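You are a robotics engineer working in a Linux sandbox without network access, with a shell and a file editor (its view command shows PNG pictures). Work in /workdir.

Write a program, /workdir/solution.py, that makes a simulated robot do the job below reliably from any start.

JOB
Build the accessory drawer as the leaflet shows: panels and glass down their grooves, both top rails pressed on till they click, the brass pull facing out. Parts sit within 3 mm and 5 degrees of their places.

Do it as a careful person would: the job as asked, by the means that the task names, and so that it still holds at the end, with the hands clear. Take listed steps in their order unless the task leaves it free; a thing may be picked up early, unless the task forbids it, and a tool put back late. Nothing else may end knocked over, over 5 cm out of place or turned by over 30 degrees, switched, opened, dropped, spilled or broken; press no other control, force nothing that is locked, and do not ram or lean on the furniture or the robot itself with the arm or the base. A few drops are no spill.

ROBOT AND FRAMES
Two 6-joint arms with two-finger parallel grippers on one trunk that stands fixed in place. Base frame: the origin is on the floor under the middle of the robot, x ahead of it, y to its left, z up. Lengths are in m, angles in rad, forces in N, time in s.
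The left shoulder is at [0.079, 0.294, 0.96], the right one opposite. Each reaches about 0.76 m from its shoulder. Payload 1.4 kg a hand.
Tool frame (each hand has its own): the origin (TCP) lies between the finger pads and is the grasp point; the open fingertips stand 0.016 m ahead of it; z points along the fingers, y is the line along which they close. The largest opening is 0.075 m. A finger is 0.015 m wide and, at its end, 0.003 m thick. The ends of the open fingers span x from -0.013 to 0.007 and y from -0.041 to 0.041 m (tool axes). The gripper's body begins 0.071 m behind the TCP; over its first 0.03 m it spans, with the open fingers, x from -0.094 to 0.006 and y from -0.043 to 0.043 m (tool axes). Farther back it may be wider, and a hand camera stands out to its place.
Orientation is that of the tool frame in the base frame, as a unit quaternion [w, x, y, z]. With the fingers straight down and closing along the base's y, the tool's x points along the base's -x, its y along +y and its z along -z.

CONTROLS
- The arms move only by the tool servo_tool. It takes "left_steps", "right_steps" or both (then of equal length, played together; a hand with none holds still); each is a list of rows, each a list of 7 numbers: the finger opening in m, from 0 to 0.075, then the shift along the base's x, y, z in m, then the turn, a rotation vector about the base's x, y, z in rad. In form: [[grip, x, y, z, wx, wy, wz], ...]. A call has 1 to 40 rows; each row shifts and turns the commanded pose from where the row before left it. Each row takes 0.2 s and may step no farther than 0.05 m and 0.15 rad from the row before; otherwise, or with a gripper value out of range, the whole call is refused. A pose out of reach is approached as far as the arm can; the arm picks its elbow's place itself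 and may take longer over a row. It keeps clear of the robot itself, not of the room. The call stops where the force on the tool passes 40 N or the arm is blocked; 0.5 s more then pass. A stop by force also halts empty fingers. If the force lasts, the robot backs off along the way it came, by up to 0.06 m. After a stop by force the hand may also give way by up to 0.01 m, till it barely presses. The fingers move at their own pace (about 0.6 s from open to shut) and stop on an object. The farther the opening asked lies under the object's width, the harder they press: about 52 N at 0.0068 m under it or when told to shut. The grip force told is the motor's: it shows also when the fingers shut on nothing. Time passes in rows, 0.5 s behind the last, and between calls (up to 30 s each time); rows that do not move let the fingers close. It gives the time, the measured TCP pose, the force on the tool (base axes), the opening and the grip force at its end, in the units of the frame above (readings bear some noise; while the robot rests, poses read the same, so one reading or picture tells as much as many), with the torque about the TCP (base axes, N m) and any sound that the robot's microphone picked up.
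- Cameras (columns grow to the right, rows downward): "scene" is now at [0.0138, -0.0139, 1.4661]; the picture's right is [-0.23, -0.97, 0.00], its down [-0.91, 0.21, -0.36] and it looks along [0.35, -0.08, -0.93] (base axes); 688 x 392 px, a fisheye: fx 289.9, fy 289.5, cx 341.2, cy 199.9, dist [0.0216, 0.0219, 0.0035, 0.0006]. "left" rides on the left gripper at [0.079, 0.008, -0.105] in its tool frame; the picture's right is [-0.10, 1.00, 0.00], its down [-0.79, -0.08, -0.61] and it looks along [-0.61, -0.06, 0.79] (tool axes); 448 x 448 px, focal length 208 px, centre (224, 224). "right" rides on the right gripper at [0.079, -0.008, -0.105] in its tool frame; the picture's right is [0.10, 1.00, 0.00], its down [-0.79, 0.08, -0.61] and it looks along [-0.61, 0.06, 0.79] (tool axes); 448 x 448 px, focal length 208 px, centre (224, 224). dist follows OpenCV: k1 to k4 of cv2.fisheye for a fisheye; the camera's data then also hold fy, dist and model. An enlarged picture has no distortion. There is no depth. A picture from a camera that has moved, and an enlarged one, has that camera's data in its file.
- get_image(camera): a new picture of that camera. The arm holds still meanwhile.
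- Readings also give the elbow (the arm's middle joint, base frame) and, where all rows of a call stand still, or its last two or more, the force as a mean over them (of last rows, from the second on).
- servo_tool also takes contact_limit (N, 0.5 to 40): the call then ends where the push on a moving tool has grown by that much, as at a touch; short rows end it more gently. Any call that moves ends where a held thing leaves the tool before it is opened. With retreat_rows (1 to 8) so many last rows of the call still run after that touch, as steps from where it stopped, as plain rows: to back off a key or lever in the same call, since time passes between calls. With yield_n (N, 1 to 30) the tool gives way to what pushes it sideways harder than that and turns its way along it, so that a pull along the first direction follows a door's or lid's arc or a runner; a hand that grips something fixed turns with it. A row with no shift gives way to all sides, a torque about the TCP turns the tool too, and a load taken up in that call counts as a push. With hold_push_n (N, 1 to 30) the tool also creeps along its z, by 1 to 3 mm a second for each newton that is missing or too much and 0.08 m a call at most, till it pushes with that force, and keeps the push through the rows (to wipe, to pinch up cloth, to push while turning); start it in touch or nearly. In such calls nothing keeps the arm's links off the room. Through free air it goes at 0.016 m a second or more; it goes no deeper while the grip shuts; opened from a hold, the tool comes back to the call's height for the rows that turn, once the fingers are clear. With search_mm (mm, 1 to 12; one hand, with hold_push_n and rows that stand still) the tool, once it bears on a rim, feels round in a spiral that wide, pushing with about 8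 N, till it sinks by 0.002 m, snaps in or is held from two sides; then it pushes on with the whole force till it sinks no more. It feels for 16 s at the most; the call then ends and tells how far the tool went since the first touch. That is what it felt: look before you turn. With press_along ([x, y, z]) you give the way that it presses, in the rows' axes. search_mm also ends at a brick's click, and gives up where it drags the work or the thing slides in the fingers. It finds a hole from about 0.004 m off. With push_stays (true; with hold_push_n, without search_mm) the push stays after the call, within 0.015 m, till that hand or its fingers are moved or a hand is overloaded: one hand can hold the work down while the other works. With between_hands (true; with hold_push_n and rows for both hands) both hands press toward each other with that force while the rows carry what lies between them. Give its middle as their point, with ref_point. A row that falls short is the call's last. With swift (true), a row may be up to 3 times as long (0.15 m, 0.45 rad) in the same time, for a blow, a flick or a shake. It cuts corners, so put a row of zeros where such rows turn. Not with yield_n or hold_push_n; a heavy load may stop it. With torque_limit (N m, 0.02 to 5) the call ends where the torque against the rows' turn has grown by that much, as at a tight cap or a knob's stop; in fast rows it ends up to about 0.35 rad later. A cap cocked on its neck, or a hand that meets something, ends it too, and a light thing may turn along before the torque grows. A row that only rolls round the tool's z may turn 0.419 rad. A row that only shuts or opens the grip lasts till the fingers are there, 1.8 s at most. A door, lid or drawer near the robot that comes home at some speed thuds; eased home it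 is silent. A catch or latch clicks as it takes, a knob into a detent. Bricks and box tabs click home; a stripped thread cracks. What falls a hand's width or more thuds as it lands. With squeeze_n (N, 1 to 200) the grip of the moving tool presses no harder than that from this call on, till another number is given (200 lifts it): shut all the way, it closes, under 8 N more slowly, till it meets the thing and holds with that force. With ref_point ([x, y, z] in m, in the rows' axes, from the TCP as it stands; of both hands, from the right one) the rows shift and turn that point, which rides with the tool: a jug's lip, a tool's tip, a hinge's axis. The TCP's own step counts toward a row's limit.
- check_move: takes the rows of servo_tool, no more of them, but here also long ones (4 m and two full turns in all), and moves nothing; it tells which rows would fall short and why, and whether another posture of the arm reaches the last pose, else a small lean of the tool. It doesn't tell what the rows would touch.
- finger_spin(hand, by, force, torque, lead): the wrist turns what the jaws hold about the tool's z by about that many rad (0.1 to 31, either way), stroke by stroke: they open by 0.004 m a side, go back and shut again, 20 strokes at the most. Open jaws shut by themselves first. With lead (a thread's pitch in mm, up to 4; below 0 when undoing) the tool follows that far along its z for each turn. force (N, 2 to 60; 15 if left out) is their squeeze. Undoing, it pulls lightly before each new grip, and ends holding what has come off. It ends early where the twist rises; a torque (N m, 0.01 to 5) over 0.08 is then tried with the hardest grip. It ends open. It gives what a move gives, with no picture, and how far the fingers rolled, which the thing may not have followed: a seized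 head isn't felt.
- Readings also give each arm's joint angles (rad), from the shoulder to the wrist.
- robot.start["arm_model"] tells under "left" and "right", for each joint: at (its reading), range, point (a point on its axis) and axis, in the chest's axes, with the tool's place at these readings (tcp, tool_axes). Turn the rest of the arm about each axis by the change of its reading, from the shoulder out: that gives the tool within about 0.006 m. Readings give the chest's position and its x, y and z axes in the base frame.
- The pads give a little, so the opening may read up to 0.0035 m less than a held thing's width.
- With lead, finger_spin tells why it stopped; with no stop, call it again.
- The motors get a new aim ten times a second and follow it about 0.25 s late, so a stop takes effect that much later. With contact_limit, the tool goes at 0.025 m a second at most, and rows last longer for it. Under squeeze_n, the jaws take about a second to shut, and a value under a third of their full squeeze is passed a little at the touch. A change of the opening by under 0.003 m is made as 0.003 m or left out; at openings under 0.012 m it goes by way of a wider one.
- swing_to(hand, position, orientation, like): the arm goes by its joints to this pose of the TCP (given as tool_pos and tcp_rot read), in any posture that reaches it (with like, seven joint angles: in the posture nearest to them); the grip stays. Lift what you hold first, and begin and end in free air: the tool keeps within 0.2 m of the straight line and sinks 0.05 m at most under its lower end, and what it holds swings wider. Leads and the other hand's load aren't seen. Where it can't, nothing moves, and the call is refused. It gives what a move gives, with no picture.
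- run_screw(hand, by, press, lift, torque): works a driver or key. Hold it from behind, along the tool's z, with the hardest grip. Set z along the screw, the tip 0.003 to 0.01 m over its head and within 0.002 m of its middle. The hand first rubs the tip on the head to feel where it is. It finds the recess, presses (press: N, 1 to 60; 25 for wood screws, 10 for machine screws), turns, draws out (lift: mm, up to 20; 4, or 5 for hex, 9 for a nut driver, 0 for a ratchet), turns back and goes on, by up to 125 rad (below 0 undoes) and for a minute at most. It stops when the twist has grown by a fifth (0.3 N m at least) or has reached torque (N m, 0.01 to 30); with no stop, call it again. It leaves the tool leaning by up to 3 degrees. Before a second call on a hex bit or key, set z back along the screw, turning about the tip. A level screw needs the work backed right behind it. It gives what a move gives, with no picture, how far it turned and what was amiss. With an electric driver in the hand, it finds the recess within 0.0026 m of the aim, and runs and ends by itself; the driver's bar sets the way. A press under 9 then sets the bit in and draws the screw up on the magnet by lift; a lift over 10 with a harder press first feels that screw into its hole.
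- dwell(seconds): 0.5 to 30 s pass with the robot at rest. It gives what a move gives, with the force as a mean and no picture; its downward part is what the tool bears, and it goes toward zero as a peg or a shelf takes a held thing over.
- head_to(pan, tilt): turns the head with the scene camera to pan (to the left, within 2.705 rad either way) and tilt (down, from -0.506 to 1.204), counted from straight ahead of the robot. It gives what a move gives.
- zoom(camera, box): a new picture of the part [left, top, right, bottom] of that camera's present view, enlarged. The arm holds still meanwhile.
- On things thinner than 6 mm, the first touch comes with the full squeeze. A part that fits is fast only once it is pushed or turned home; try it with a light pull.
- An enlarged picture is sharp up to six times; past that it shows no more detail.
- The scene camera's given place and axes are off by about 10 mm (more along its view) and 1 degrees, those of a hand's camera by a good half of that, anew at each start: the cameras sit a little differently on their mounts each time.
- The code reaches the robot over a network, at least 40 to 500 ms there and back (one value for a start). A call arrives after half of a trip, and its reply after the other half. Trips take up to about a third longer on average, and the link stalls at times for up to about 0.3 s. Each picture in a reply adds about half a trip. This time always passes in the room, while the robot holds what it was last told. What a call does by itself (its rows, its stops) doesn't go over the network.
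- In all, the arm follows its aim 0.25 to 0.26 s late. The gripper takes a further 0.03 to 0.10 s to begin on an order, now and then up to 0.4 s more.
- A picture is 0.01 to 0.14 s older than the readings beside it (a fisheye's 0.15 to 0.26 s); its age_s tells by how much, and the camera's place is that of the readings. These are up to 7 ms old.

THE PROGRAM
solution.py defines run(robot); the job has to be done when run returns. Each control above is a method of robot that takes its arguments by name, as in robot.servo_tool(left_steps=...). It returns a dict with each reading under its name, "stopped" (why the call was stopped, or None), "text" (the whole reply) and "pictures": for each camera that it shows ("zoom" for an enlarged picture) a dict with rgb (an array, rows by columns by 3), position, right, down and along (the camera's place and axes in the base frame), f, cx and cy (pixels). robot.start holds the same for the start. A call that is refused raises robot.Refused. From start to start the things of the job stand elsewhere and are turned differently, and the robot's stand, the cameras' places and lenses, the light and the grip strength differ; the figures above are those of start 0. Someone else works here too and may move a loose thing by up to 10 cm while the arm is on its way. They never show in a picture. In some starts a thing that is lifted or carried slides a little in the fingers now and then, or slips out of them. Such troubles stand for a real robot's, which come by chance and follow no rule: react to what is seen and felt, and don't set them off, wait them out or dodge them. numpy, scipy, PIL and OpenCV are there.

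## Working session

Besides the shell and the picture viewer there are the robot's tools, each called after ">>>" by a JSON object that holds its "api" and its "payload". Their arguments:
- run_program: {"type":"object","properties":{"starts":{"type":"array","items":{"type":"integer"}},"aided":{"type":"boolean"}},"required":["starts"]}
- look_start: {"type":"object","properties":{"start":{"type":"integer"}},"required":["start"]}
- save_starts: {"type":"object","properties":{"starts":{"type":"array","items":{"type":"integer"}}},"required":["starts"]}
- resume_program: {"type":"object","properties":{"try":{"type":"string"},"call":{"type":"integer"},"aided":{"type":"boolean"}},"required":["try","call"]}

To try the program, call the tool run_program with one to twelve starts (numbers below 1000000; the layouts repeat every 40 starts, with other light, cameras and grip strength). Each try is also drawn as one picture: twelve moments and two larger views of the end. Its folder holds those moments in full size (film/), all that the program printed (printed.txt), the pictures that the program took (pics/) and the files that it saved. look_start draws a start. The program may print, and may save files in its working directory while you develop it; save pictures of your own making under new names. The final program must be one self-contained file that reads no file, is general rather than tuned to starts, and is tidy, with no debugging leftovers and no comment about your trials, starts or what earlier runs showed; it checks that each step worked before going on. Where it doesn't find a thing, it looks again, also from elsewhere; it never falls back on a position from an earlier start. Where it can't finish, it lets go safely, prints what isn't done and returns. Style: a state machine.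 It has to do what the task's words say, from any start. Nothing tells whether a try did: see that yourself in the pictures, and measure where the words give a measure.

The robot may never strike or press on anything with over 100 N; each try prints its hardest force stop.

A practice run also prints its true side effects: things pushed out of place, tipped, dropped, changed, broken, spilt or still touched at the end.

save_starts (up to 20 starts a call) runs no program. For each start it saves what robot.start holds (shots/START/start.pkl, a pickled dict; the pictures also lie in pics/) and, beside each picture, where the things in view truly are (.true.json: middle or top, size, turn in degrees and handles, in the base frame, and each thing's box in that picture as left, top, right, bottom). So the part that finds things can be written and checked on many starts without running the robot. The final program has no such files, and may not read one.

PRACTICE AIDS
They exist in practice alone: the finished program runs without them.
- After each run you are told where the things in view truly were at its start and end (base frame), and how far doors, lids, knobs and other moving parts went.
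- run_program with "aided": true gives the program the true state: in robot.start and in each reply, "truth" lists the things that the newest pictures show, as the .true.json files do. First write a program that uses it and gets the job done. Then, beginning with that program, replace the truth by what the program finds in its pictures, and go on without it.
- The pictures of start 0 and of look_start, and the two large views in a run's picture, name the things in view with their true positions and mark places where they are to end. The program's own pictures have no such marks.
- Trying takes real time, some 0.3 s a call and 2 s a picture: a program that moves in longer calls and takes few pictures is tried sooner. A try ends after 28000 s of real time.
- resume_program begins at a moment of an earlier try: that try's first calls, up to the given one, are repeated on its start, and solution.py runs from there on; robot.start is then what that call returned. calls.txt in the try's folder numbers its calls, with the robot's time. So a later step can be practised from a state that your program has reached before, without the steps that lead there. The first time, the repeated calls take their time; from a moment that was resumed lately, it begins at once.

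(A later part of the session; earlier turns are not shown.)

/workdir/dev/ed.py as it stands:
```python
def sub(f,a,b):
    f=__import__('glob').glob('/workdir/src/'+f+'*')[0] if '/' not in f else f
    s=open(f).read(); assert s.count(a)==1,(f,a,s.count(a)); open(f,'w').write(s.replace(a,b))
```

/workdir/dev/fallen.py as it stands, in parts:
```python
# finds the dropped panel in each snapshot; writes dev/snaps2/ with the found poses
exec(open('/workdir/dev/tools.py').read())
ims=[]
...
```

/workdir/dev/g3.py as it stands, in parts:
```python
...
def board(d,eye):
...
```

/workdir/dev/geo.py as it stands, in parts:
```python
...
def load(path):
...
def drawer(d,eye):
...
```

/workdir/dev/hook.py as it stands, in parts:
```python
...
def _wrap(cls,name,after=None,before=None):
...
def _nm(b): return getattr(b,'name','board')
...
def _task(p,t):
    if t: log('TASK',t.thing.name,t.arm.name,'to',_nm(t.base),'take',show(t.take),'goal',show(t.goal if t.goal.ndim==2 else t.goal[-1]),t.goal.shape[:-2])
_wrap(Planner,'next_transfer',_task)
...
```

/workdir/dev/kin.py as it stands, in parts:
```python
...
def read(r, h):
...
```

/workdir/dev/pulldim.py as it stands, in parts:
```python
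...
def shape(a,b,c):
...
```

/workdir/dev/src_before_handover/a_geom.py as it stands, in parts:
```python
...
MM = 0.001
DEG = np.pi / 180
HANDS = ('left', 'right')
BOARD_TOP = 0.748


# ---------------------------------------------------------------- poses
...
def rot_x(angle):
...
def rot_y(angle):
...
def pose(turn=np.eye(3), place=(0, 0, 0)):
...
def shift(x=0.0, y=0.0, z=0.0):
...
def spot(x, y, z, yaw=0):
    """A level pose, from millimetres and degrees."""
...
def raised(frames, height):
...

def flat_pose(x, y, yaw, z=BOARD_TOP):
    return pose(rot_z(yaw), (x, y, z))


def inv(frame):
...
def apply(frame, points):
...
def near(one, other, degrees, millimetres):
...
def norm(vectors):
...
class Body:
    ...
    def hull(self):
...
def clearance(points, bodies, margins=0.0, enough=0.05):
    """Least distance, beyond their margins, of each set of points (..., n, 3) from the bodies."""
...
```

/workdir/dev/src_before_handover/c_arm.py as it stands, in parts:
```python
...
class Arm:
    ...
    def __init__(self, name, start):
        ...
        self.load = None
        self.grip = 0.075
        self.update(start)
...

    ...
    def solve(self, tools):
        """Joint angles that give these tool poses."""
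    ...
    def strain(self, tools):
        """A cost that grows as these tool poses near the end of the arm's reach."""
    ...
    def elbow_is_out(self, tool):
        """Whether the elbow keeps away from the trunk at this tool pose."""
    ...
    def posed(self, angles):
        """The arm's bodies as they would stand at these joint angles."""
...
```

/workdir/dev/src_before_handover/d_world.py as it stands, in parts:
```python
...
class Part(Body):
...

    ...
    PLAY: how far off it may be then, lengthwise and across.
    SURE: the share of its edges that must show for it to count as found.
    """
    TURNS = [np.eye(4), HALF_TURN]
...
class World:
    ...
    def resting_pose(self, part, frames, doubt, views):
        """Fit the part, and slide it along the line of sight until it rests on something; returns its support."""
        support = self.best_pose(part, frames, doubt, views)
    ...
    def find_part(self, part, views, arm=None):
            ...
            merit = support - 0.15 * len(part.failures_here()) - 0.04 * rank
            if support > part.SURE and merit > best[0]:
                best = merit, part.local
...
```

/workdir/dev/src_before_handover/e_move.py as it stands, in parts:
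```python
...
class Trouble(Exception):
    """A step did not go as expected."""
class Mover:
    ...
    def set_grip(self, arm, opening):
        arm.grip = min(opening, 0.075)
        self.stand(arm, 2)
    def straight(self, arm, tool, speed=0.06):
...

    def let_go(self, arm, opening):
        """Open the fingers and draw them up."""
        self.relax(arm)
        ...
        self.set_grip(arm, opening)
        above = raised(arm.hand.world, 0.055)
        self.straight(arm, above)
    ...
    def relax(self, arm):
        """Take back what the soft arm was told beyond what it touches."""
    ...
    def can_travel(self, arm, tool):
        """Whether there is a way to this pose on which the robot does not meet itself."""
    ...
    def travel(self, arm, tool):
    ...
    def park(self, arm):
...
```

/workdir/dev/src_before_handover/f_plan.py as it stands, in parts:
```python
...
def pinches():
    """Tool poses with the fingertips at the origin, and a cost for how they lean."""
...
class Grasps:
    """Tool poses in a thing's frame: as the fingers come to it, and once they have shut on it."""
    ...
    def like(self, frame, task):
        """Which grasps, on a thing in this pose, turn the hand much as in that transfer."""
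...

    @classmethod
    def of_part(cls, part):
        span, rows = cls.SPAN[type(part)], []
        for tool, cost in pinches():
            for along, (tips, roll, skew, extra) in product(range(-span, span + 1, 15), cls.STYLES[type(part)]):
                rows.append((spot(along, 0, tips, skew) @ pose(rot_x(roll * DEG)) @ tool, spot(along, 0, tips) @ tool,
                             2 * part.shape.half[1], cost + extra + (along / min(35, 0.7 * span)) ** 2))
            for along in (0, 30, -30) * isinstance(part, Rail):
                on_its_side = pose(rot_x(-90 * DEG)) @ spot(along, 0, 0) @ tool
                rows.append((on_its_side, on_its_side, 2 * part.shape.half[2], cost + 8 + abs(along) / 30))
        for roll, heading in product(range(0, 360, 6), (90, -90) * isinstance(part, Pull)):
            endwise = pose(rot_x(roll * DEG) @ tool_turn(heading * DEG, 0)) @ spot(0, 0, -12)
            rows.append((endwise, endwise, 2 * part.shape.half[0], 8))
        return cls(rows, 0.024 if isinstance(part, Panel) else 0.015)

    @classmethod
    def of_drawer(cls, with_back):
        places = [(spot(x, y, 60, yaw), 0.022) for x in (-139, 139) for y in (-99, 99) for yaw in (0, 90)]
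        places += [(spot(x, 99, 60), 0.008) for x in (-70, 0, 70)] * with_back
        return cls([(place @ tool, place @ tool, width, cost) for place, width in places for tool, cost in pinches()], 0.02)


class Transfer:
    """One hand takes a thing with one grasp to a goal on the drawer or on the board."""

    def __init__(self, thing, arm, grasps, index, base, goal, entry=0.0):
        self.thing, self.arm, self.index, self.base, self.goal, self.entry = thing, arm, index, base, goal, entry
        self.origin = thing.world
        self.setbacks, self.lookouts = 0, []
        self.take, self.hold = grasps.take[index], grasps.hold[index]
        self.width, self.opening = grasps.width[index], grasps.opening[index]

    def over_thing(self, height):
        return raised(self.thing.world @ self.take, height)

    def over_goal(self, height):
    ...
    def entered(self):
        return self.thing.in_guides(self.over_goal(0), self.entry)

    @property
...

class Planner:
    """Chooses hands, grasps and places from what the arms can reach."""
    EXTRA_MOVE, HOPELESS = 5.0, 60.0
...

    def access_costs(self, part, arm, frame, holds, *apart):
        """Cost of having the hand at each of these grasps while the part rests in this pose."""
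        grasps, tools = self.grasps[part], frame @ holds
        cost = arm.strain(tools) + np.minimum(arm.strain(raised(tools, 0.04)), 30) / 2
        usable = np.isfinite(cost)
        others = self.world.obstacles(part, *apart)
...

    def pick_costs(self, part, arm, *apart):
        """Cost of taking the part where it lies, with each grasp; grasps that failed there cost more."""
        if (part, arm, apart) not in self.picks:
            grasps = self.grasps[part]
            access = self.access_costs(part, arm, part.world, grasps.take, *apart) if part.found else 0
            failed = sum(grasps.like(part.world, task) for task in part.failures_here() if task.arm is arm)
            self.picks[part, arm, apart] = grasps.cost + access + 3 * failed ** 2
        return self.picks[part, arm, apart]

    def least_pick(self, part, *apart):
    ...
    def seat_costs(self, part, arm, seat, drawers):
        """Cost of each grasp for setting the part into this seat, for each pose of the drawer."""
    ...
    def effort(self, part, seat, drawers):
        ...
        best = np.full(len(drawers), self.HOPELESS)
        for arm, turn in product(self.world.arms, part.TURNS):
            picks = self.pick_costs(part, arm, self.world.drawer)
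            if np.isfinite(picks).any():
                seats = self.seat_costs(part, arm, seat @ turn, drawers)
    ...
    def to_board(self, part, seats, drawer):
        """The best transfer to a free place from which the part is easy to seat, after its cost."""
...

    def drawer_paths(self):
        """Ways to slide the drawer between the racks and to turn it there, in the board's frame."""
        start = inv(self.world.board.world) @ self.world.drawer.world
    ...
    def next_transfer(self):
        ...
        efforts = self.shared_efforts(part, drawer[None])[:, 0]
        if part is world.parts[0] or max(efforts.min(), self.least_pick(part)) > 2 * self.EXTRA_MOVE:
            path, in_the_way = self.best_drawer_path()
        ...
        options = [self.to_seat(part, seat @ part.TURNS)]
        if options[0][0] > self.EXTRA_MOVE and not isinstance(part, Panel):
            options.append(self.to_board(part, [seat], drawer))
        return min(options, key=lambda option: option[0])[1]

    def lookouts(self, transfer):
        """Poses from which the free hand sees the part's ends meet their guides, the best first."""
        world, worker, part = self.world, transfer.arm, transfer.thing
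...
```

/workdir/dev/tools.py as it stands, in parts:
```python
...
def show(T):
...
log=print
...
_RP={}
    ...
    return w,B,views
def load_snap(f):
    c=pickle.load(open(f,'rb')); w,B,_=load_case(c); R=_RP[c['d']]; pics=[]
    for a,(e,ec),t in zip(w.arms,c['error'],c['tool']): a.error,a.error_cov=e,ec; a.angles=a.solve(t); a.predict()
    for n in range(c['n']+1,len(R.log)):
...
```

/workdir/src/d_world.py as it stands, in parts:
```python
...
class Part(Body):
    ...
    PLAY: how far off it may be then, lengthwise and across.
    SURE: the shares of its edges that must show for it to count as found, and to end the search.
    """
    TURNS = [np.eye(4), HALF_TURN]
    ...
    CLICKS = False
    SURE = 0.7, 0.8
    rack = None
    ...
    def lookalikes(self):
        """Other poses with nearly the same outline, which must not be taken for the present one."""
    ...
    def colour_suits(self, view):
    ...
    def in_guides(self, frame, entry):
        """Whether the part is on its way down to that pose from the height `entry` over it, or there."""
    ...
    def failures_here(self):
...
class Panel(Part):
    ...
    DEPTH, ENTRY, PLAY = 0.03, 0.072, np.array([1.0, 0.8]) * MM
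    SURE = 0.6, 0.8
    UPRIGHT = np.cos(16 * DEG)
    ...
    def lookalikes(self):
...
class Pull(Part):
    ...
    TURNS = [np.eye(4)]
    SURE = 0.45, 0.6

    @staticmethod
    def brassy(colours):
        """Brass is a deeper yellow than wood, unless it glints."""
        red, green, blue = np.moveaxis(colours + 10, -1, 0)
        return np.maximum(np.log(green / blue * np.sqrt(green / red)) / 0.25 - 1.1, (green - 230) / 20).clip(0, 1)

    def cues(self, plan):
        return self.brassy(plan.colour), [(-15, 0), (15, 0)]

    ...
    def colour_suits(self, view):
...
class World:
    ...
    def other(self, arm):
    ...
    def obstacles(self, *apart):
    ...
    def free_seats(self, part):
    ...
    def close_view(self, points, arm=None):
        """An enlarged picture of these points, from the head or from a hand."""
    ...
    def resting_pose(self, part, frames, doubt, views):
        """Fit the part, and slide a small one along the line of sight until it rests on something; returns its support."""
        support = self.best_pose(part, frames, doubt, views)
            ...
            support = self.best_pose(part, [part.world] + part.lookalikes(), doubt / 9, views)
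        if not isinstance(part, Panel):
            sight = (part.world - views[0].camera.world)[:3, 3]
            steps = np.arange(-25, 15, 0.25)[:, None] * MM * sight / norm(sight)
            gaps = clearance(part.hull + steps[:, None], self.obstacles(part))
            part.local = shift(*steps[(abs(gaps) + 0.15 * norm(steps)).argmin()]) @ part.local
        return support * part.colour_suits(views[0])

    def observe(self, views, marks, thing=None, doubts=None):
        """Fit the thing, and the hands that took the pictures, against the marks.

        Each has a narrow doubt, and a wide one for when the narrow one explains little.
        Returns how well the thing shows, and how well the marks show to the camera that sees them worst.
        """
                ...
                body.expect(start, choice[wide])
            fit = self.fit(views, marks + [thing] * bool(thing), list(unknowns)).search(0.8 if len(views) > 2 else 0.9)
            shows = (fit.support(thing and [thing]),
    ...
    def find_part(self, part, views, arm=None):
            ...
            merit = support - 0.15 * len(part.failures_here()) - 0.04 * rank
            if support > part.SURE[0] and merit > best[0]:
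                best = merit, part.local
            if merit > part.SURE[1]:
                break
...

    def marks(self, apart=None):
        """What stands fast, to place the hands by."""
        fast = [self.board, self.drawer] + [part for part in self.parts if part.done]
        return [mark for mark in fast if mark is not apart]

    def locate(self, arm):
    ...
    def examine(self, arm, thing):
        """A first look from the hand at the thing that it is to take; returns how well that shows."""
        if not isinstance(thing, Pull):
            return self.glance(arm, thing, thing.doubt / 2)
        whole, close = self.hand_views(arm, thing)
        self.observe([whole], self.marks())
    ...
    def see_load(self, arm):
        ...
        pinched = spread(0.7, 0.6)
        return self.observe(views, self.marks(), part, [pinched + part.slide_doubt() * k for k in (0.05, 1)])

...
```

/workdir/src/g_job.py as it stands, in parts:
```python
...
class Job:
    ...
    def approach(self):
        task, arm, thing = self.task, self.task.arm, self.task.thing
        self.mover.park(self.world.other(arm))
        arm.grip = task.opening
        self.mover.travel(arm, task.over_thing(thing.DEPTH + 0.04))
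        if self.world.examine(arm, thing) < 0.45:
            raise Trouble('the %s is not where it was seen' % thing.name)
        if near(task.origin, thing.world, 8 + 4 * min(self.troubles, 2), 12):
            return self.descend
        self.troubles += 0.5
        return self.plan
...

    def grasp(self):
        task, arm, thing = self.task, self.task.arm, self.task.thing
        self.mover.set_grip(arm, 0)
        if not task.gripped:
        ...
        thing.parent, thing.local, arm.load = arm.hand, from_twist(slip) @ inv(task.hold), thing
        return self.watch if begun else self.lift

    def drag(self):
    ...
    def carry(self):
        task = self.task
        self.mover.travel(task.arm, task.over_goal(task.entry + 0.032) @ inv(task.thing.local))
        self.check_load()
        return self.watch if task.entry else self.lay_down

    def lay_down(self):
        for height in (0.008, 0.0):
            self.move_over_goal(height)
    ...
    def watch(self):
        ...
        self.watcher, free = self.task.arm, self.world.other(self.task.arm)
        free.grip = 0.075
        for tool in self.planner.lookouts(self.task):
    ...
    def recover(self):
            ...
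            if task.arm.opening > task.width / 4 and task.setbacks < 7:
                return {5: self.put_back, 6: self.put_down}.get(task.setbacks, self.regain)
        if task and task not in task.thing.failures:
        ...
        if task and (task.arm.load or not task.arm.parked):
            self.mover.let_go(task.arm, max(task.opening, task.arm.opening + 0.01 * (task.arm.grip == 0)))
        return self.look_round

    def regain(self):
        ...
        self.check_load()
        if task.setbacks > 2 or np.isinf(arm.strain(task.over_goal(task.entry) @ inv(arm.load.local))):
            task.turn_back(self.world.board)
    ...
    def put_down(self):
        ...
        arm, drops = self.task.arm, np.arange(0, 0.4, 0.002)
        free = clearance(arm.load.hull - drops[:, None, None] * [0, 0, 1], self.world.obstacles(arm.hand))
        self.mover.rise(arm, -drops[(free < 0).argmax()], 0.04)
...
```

View /tmp/a.png

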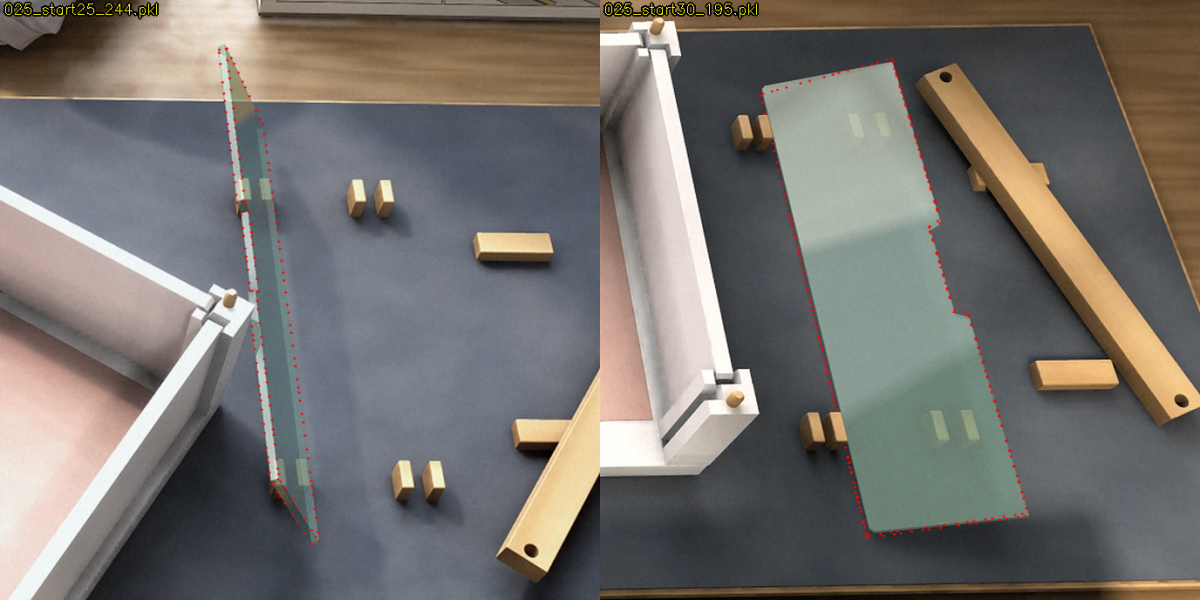

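```bash
cd /workdir && export OMP_NUM_THREADS=1; cat > /tmp/e.py <<'E'
exec(open('dev/ed.py').read())
# ---- world
sub('d_',"    SURE: the shares of its edges that must show for it to count as found, and to end the search.\n","    SURE: the share of its edges that must show for it to count as found.\n")
sub('d_',"SURE = 0.7, 0.8","SURE = 0.7"); sub('d_',"SURE = 0.6, 0.8","SURE = 0.6"); sub('d_',"SURE = 0.45, 0.6","SURE = 0.45")
sub('d_',"support > part.SURE[0] and","support > part.SURE and")
sub('d_',"if merit > part.SURE[1]:","if merit > max(part.SURE + 0.1, 0.6) + 0.17 * bool(part.failures):")
sub('d_','''        if not isinstance(part, Panel):
            sight = (part.world - views[0].camera.world)[:3, 3]
            steps = np.arange(-25, 15, 0.25)[:, None] * MM * sight / norm(sight)
            gaps = clearance(part.hull + steps[:, None], self.obstacles(part))
            part.local = shift(*steps[(abs(gaps) + 0.15 * norm(steps)).argmin()]) @ part.local
        return support * part.colour_suits(views[0])
''','''        sight = (part.world - views[0].camera.world)[:3, 3]
        steps = np.arange(-25, 15, 0.25)[:, None] * MM * sight / norm(sight)
        if isinstance(part, Panel):
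            gaps = np.minimum(clearance(part.hull + steps[:, None], [self.table] + self.marks()) + MM, 0)
        else:
            gaps = clearance(part.hull + steps[:, None], self.obstacles(part))
        misfit = abs(gaps) + 0.15 * norm(steps)
        part.local = shift(*steps[misfit.argmin()]) @ part.local
        sunk = isinstance(part, Panel) and misfit.min() > 1.5 * MM
        return support * (0.5 if sunk else part.colour_suits(views[0]))
''')
sub('d_',"Fit the part, and slide a small one along the line of sight","Fit the part, and slide it along the line of sight")
sub('d_',"fit = self.fit(views, marks + [thing] * bool(thing), list(unknowns))","fit = self.fit(views, marks + [thing] * bool(thing and thing not in marks), list(unknowns))")
sub('d_','''    def marks(self, apart=None):
        """What stands fast, to place the hands by."""
        fast = [self.board, self.drawer] + [part for part in self.parts if part.done]
        return [mark for mark in fast if mark is not apart]
''','''    def marks(self, thing=None):
        """What stands fast, to place the hands by; the thing looked at counts only if it is held."""
        fast = [self.board, self.drawer] + [part for part in self.parts if part.done]
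        return [mark for mark in fast if mark is not thing] + [thing] * bool(thing and thing.parent)
''')
sub('d_',"return self.observe(views, self.marks(), part, [pinched","return self.observe(views, self.marks(part), part, [pinched")
sub('d_','''        if not isinstance(thing, Pull):
            return self.glance(arm, thing, thing.doubt / 2)
''','''        if isinstance(thing, Panel) and (thing.failures or thing.fallen or thing.parent):
            views = self.hand_views(arm) + [self.close_view(thing.box)]
            shows = self.observe(views, self.marks(thing), thing, (thing.DROPPED / 2, 2 * thing.DROPPED))[0]
            if thing.lookalikes() and not thing.parent:
                shows = self.best_pose(thing, [thing.world] + thing.lookalikes(), thing.DROPPED / 50, views)
            return shows
        if not isinstance(thing, Pull):
            return self.glance(arm, thing, thing.DOUBT / 2)
''')
# ---- mover
sub('e_','''    def let_go(self, arm, opening):
        """Open the fingers and draw them up."""''','''    def let_go(self, arm, opening, along_fingers=False):
        """Open the fingers and draw them away."""''')
sub('e_',"above = raised(arm.hand.world, 0.055)","above = drawn_back(arm.hand.world, 0.055, along_fingers)")
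sub('a_','''def flat_pose(''','''def drawn_back(tools, distance, along_fingers):
    return tools @ shift(z=-distance) if along_fingers else raised(tools, distance)


def flat_pose(''')
# ---- planner
sub('f_','''    @classmethod
    def of_drawer(''','''    @classmethod
    def across(cls, panel):
        """From a face, with the fingers on the two long edges."""
        length, thickness, height = panel.shape.half / MM
        rows = []
        for (tool, cost), face, along, (under, extra) in product(
                pinches(), (90, -90), np.linspace(10 - length, length - 10, 15), ((6, 0), (2.5, 1), (-0.3, 3))):
            hold = pose(rot_x(face * DEG)) @ spot(along, 0, -thickness - under) @ tool
            rows.append((hold, hold, 2 * height * MM, cost + extra + (along / 60) ** 2))
        return cls(rows, 0.012)

    @classmethod
    def behind(cls, panel, way):
        """With the fingers at one end, to push the panel along its length."""
        length, thickness, _ = panel.shape.half / MM
        return cls([(*(pose(rot_x(face * DEG)) @ spot(-way * (length + gap), 0, tips - thickness) @ tool for gap in (24, 8)), 0.03, cost)
                    for (tool, cost), face, tips in product(pinches(), (90, -90), (-4, 0.5))], 0)

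    @classmethod
    def at_ends(cls, panel):
        holds = [(pose(rot_y(end * DEG)) @ shift(z=panel.shape.half[0] - panel.DEPTH) @ tool, cost)
                 for end in (90, -90) for tool, cost in pinches()]
        return cls([(hold, hold, 2 * panel.shape.half[1], cost) for hold, cost in holds], 0.03)

    @classmethod
    def of_drawer(''')
sub('f_','''    """One hand takes a thing with one grasp to a goal on the drawer or on the board."""

    def __init__(self, thing, arm, grasps, index, base, goal, entry=0.0):
        self.thing, self.arm, self.index, self.base, self.goal, self.entry = thing, arm, index, base, goal, entry
        self.origin = thing.world
        self.setbacks, self.lookouts = 0, []
        self.take, self.hold = grasps.take[index], grasps.hold[index]
        self.width, self.opening = grasps.width[index], grasps.opening[index]

    def over_thing(self, height):
        return raised(self.thing.world @ self.take, height)
''','''    """One hand takes a thing with one grasp to a goal on the drawer or on the board, or else to the other hand."""

    def __init__(self, thing, arm, grasps, index, base=None, goal=None, entry=0.0):
        self.thing, self.arm, self.index, self.base, self.goal, self.entry = thing, arm, index, base, goal, entry
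        self.origin = thing.world
        self.along_fingers = thing.fallen or thing.parent is not None
        self.setbacks, self.lookouts, self.giver = 0, [], None
        self.take, self.hold = grasps.take[index], grasps.hold[index]
        self.width, self.opening = grasps.width[index], min(grasps.opening[index], WIDEST)

    def over_thing(self, height):
        return drawn_back(self.thing.world @ self.take, height, self.along_fingers)
''')
sub('f_',"        return self.thing.in_guides(self.over_goal(0), self.entry)\n","        return self.base is not None and self.thing.in_guides(self.over_goal(0), self.entry)\n")
sub('f_','''class Planner:
''','''class Push(Transfer):
    """The fingers shove the thing to its goal without shutting on it."""


class Planner:
''')
sub('a_',"BOARD_TOP = 0.748\n","BOARD_TOP = 0.748\nWIDEST = 0.075\n")
sub('e_',"min(opening, 0.075)","min(opening, WIDEST)"); sub('c_',"self.grip = 0.075","self.grip = WIDEST"); sub('g_',"free.grip = 0.075","free.grip = WIDEST")
sub('f_','''    def access_costs(self, part, arm, frame, holds, *apart):
        """Cost of having the hand at each of these grasps while the part rests in this pose."""
        grasps, tools = self.grasps[part], frame @ holds
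        cost = arm.strain(tools) + np.minimum(arm.strain(raised(tools, 0.04)), 30) / 2
''','''    def access_costs(self, part, arm, frame, holds, *apart, grasps=None):
        """Cost of having the hand at each of these grasps while the part rests in this pose."""
        grasps, tools = grasps or self.grasps[part], frame @ holds
        cost = arm.strain(tools) + np.minimum(arm.strain(drawn_back(tools, 0.04, part.fallen)), 30) / 2
''')
sub('f_','''        for arm, turn in product(self.world.arms, part.TURNS):
            picks = self.pick_costs(part, arm, self.world.drawer)
''','''        for arm, turn in product(self.world.arms, part.TURNS):
            picks = self.grasps[part].cost if part.fallen else self.pick_costs(part, arm, self.world.drawer)
''')
sub('f_','''    def drawer_paths(self):
''','''    def cheapest(self, kind, panel, grasps, costs_for, *goal):
        """The cheapest transfer of this kind for either hand, after its cost; grasps that failed here cost more."""
        options = []
        for arm in self.world.arms:
            cost = grasps.cost + costs_for(arm) + self.discouragement(panel, arm, grasps)
            options.append((cost.min(), kind(panel, arm, grasps, cost.argmin(), *goal)))
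        return min(options, key=lambda option: option[0])

    def pick_up(self, panel):
        """Ways to take up a lying panel, or to push it out to where the fingers have room, each after its cost."""
        world, across = self.world, Grasps.across(panel)

        def access(grasps, frame):
            return lambda arm: self.access_costs(panel, arm, frame, grasps.take, grasps=grasps)

        yield self.cheapest(Transfer, panel, across, access(across, panel.world))
        for way in (1, -1):
            behind = Grasps.behind(panel, way)
            for distance in np.arange(0.02, 0.11, 0.015):
                frame = panel.world @ shift(way * distance)
                goal = inv(world.board.world) @ frame
                gaps = clearance(apply(np.array([frame, panel.world]), panel.shape.hull), world.obstacles(panel))
                if gaps[0] < min(gaps[1], 0) - 3 * MM or abs(goal[1, 3]) > 0.11:
                    break
                later = min((across.cost + access(across, frame)(arm)).min() for arm in world.arms)
                cost, push = self.cheapest(Push, panel, behind, lambda arm: sum(access(behind, at)(arm) for at in (panel.world, frame)) / 2,
                                           world.board, goal)
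                yield cost + later + self.EXTRA_MOVE + 20 * distance, push

    def next_holds(self, held):
        """Transfers with which the free hand could go on with a held panel, each after its cost."""
        world, panel, arm = self.world, held.thing, self.world.other(held.arm)
        grasps, options = self.grasps[panel], []
        for seat, turn in product(world.free_seats(panel), panel.TURNS):
            cost = grasps.cost + self.seat_costs(panel, arm, seat @ turn, world.drawer.world[None])[0]
            options += [(cost[k], Transfer(panel, arm, grasps, k, world.drawer, seat @ turn, panel.ENTRY)) for k in np.argsort(cost)[:25]]
        if not held.giver:
            ends = Grasps.at_ends(panel)
            options += [(cost + 2 * self.EXTRA_MOVE, Transfer(panel, arm, ends, k)) for k, cost in enumerate(ends.cost)]
        return [(cost, task) for cost, task in options if cost < self.HOPELESS
                and clearance(apply(task.over_thing(0), arm.hull(task.opening)), held.arm.bodies[:4]) > 0.015]

    def handovers(self, held):
        """Poses in which to hold the panel out, each with the other hand's transfer, the best first."""
        world, panel, giver, taker = self.world, held.thing, held.arm, self.world.other(held.arm)
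        angles = list(product(range(0, 360, 20), range(-60, 61, 20), range(0, 360, 20)))
        turns = np.array([pose(turn) for turn in Rotation.from_euler('ZYX', angles, degrees=True).as_matrix()])
        frames = np.concatenate([shift(*place) @ turns for place in product((0.36, 0.44, 0.52), (-0.08, 0, 0.08), (0.94, 1.01))])
        frames = frames[giver.strain(frames @ inv(panel.local)) < 4]
        gives, options = frames @ inv(panel.local), self.next_holds(held)
        effort = giver.strain(gives) + 10 * norm((frames - world.board.world)[:, :3, 3])
        costs = np.array([cost + effort + taker.strain(frames @ task.take) + taker.strain(frames @ task.take @ shift(z=-0.07))
                          for cost, task in options]).ravel()
        for index in np.argsort(costs)[:min(400, np.isfinite(costs).sum())]:
            task, k = options[index // len(frames)][1], index % len(frames)
            tools = {giver: gives[k], taker: frames[k] @ task.take @ shift(z=-0.035)}
            giving, taking = (arm.posed(arm.solve(tool)) for arm, tool in tools.items())
            points = np.vstack([body.hull for body in giving[:4] + giving[5:] + taking[:4] + taking[5:]] + [apply(frames[k], panel.shape.hull)])
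            if (all(arm.elbow_is_out(tool) for arm, tool in tools.items()) and clearance(points, world.obstacles(panel)) > 0.04
                    and clearance(np.vstack([body.hull for body in taking]), giving) > 0.025):
                task.giver = held
                yield gives[k], task

    def drawer_paths(self):
''')
sub('f_','''    def pick_costs(self, part, arm, *apart):
        """Cost of taking the part where it lies, with each grasp; grasps that failed there cost more."""
''','''    @staticmethod
    def discouragement(part, arm, grasps):
        """What grasps cost more because such ones failed where the part now lies."""
        return 3 * sum(grasps.like(part.world, task) for task in part.failures_here() if task.arm is arm) ** 2

    def pick_costs(self, part, arm, *apart):
        """Cost of taking the part where it lies, with each grasp."""
''')
sub('f_','''            failed = sum(grasps.like(part.world, task) for task in part.failures_here() if task.arm is arm)
            self.picks[part, arm, apart] = grasps.cost + access + 3 * failed ** 2
''','''            self.picks[part, arm, apart] = grasps.cost + access + self.discouragement(part, arm, grasps)
''')
sub('f_','''        if options[0][0] > self.EXTRA_MOVE and not isinstance(part, Panel):
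            options.append(self.to_board(part, [seat], drawer))
        return min(options, key=lambda option: option[0])[1]
''','''        if options[0][0] > self.EXTRA_MOVE and not isinstance(part, Panel):
            options.append(self.to_board(part, [seat], drawer))
        if options[0][0] > 4 * self.EXTRA_MOVE and part.fallen:
            options += self.pick_up(part)
        return min(options, key=lambda option: option[0])[1]
''')
sub('f_',"or max(efforts.min(), self.least_pick(part)) > 2 * self.EXTRA_MOVE:","or max(efforts.min(), self.least_pick(part) * (not part.fallen)) > 2 * self.EXTRA_MOVE:")
# ---- job
sub('g_','''        self.mover.park(self.world.other(arm))
        arm.grip = task.opening
''','''        if not task.giver:
            self.mover.park(self.world.other(arm))
        arm.grip = task.opening
''')
sub('g_','''        if near(task.origin, thing.world, 8 + 4 * min(self.troubles, 2), 12):
            return self.descend
''','''        if task.giver or near(task.origin, thing.world, 4 if thing.fallen else 8 + 4 * min(self.troubles, 2), 12):
            return self.straddle if task.opening == WIDEST else self.descend
''')
sub('g_','''    def grasp(self):
        task, arm, thing = self.task, self.task.arm, self.task.thing
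''','''    def straddle(self):
        """Bring the fingers down over a lying panel, which they barely span."""
        task, arm, panel = self.task, self.task.arm, self.task.thing
        lined_up, tips = False, np.array([[0, 0, 0.016]])
        clear = (abs(apply(task.take, tips)[0, 1]) + panel.shape.half[1] + 0.007) / abs(task.take[1, 2])
        for _ in range(12):
            self.mover.straight(arm, task.over_thing(-MM if lined_up else clear), 0.04)
            if self.world.glance(arm, panel, panel.doubt / 16) < 0.35:
                raise Trouble('the %s has moved' % panel.name)
            offset = inv(task.over_thing(0)) @ arm.hand.world
            _, aside, deeper = (apply(offset, tips) - tips)[0]
            if deeper > -1.2 * MM and abs(aside) < 2.5 * MM:
                return self.grasp
            if lined_up and abs(aside) > 2 * MM:
                self.mover.relax(arm)
            lined_up = abs(aside) < (2 if lined_up else 0.8) * MM and near(np.eye(4), offset, 2.5, 100)
        raise Trouble('the fingers do not get round the %s' % panel.name)

    def push(self):
        task = self.task
        self.mover.straight(task.arm, task.over_goal(0) @ inv(task.origin) @ task.thing.world @ task.hold, 0.03)
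        task.thing.local = task.over_goal(0)
        self.troubles += 0.5
        return self.release

    def grasp(self):
        task, arm, thing = self.task, self.task.arm, self.task.thing
        if isinstance(task, Push):
            return self.push
''')
sub('g_','''        return self.watch if begun else self.lift
''','''        if task.giver:
            task.giver.arm.load = None
            self.mover.let_go(task.giver.arm, task.giver.opening, along_fingers=True)
            self.mover.park(task.giver.arm)
        return self.watch if begun else self.lift

    def offer(self):
        """Hold a panel out to the other hand, which is to take it with a better grasp."""
        arm = self.task.arm
        for tool, task in islice(self.planner.handovers(self.task), 6 * self.task.setbacks, 60, 2):
            if self.mover.can_travel(arm, tool):
                self.mover.travel(arm, tool)
                self.mover.straight(arm, tool)
                self.check_load()
                self.task = task
                return self.approach
        raise Trouble('the %s cannot be handed over' % self.task.thing.name)
''')
sub('g_','''        task = self.task
        self.mover.travel(task.arm, task.over_goal(task.entry + 0.032)''','''        task = self.task
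        if not task.base:
            return self.offer
        self.mover.travel(task.arm, task.over_goal(task.entry + 0.032)''')
sub('g_','''        task = self.task
        if task and task.arm.load:
''','''        task = self.task
        if task and task.giver and task.giver.arm.load:
            self.task = task.giver
            self.mover.let_go(task.arm, task.opening, along_fingers=True)
            return self.recover
        if task and task.arm.load:
''')
sub('g_',"{5: self.put_back, 6: self.put_down}","{5: self.put_back if task.base else self.put_down, 6: self.put_down}")
sub('g_',"""            self.mover.let_go(task.arm, max(task.opening, task.arm.opening + 0.01 * (task.arm.grip == 0)))
""","""            opening = max(task.opening, task.arm.opening + 0.01 * (task.arm.grip == 0))
            self.mover.let_go(task.arm, opening, task.along_fingers and not task.arm.load)
""")
sub('g_',"if task.setbacks > 2 or np.isinf(arm.strain(task.over_goal(task.entry) @ inv(arm.load.local))):","if task.base and (task.setbacks > 2 or np.isinf(arm.strain(task.over_goal(task.entry) @ inv(arm.load.local)))):")
sub('g_',"free = clearance(arm.load.hull - drops","free = clearance(apply(arm.hand.world, arm.laden_hull) - drops")
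# ---- dev hook
sub('/workdir/dev/hook.py',"""log('TASK',t.thing.name,t.arm.name,'to',_nm(t.base),'take',show(t.take),'goal',show(t.goal if t.goal.ndim==2 else t.goal[-1]),t.goal.shape[:-2])""",
"""log(type(t).__name__.upper().replace('TRANSFER','TASK'),t.thing.name,t.arm.name,'to',t.base and _nm(t.base),'take',show(t.take),*([] if t.goal is None else ['goal',show(t.goal if t.goal.ndim==2 else t.goal[-1]),t.goal.shape[:-2]]))
_wrap(Job,'approach',None,lambda j: (log(j.robot.n,'%.0fs'%j.robot.t,'APPROACH'), j.task.giver and (_task(0,j.task),log('   meeting',show(j.task.thing.world)))))""")
E
python3 /tmp/e.py; dev/mk; python3 dev/fallen.py
```

```text
bash: 10760 Killed                     python3 dev/fallen.py
```

```bash
cd /workdir && export OMP_NUM_THREADS=1; grep -c "def straddle\|def offer\|def handovers" solution.py; python3 - <<'E'
exec(open('dev/ed.py').read())
sub('/workdir/dev/tools.py',"def load_snap(f):\n","def load_snap(f):\n    _RP.clear(); __import__('gc').collect()\n")
E
python3 -u dev/fallen.py
```

```text
3
024_start35_73.pkl (496.0 -288.7 765.6 | y-0.5 p0.1 r95.7) 0.17 0.34 0.61 0.99 0.99 0.83 0.39 3s
024_start60_146.pkl (466.2 140.8 770.9 | y0.4 p-0.4 r-71.4) 0.16 0.44 0.53 0.99 2s
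024_start66_89.pkl (399.2 115.5 774.0 | y179.4 p0.1 r72.1) 0.16 0.57 0.57 0.99 2s
025_start0_214.pkl (549.8 325.5 766.2 | y179.3 p-0.1 r91.8) 0.15 0.18 0.54 0.99 0.59 0.53 0.57 4s
025_start12_10.pkl (431.6 -337.7 783.5 | y0.8 p0.1 r-0.2) 0.98 0s
025_start17_199.pkl (385.5 -397.0 762.9 | y178.8 p0.2 r-90.1) 0.15 0.32 0.47 0.91 0.91 0.93 0.70 6s
025_start21_108.pkl (494.6 -446.2 795.2 | y1.5 p-0.5 r0.3) 0.33 0.77 0.99 1s
025_start25_244.pkl (522.5 -195.5 793.5 | y-0.6 p-0.3 r-27.8) 0.14 0.51 0.90 0.65 0.68 0.33 0.65 6s
025_start26_218.pkl (349.3 -356.7 784.6 | y-0.9 p-0.6 r0.3) 0.24 0.83 0.92 0.61 0.31 0.35 0.36 6s
025_start30_195.pkl (371.0 -367.3 770.0 | y179.3 p-1.5 r-60.3) 0.19 0.33 0.51 0.76 0.75 0.50 0.62 6s
025_start3_72.pkl (440.9 -435.5 796.0 | y-0.1 p-0.4 r-0.1) 0.30 0.89 0.99 1s
025_start5_144.pkl (438.2 117.3 791.1 | y-1.5 p-0.5 r-0.2) 0.72 0.87 0.98 1s
025_start9_99.pkl (423.1 139.1 772.1 | y179.5 p0.3 r71.4) 0.17 0.50 0.59 0.99 0.41 0.60 0.41 3s
```

```bash
cd /workdir && wc -l src/*.py && ls dev dev/snaps && ls runs | tail -30
```

```text
   349 src/a_geom.py
   385 src/b_vision.py
   195 src/c_arm.py
   492 src/d_world.py
   124 src/e_move.py
   413 src/f_plan.py
   359 src/g_job.py
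  2317 total
dev:
bench.py
c1.pkl
c2.pkl
calls.py
cases.py
cmp.py
det.pkl
drop.py
e1.py
e2.py
e3.py
e4.py
e5.py
e6.py
e7.py
e8.py
ed.py
fallen.py
fault.py
feas.py
fing.py
fliptest.py
g1.py
g2.py
g3.py
geo.py
hook.py
kin.py
mk
mkpull.py
mont.py
moved.py
ovsets.py
path.py
pic.py
pics.py
pulldim.py
pullfind.py
pullsets.pkl
pulltest.py
reach.py
rec.py
replay.py
seg.sh
selfc.py
simplan.py
snap.py
snaps
src_before_handover
t1.py
tools.py
track.py

dev/snaps:
024_start35_73.pkl
024_start60_146.pkl
024_start66_89.pkl
025_start0_214.pkl
025_start12_10.pkl
025_start17_199.pkl
025_start21_108.pkl
025_start25_244.pkl
025_start26_218.pkl
025_start30_195.pkl
025_start3_72.pkl
025_start5_144.pkl
025_start9_99.pkl
022_start4
022_start5
022_start7
022_start8
023_start2
023_start47
023_start53
023_start55
024_start35
024_start56
024_start57
024_start58
024_start59
024_start60
024_start61
024_start62
024_start63
024_start64
024_start65
024_start66
025_start0
025_start12
025_start17
025_start21
025_start25
025_start26
025_start3
025_start30
025_start5
025_start9
```

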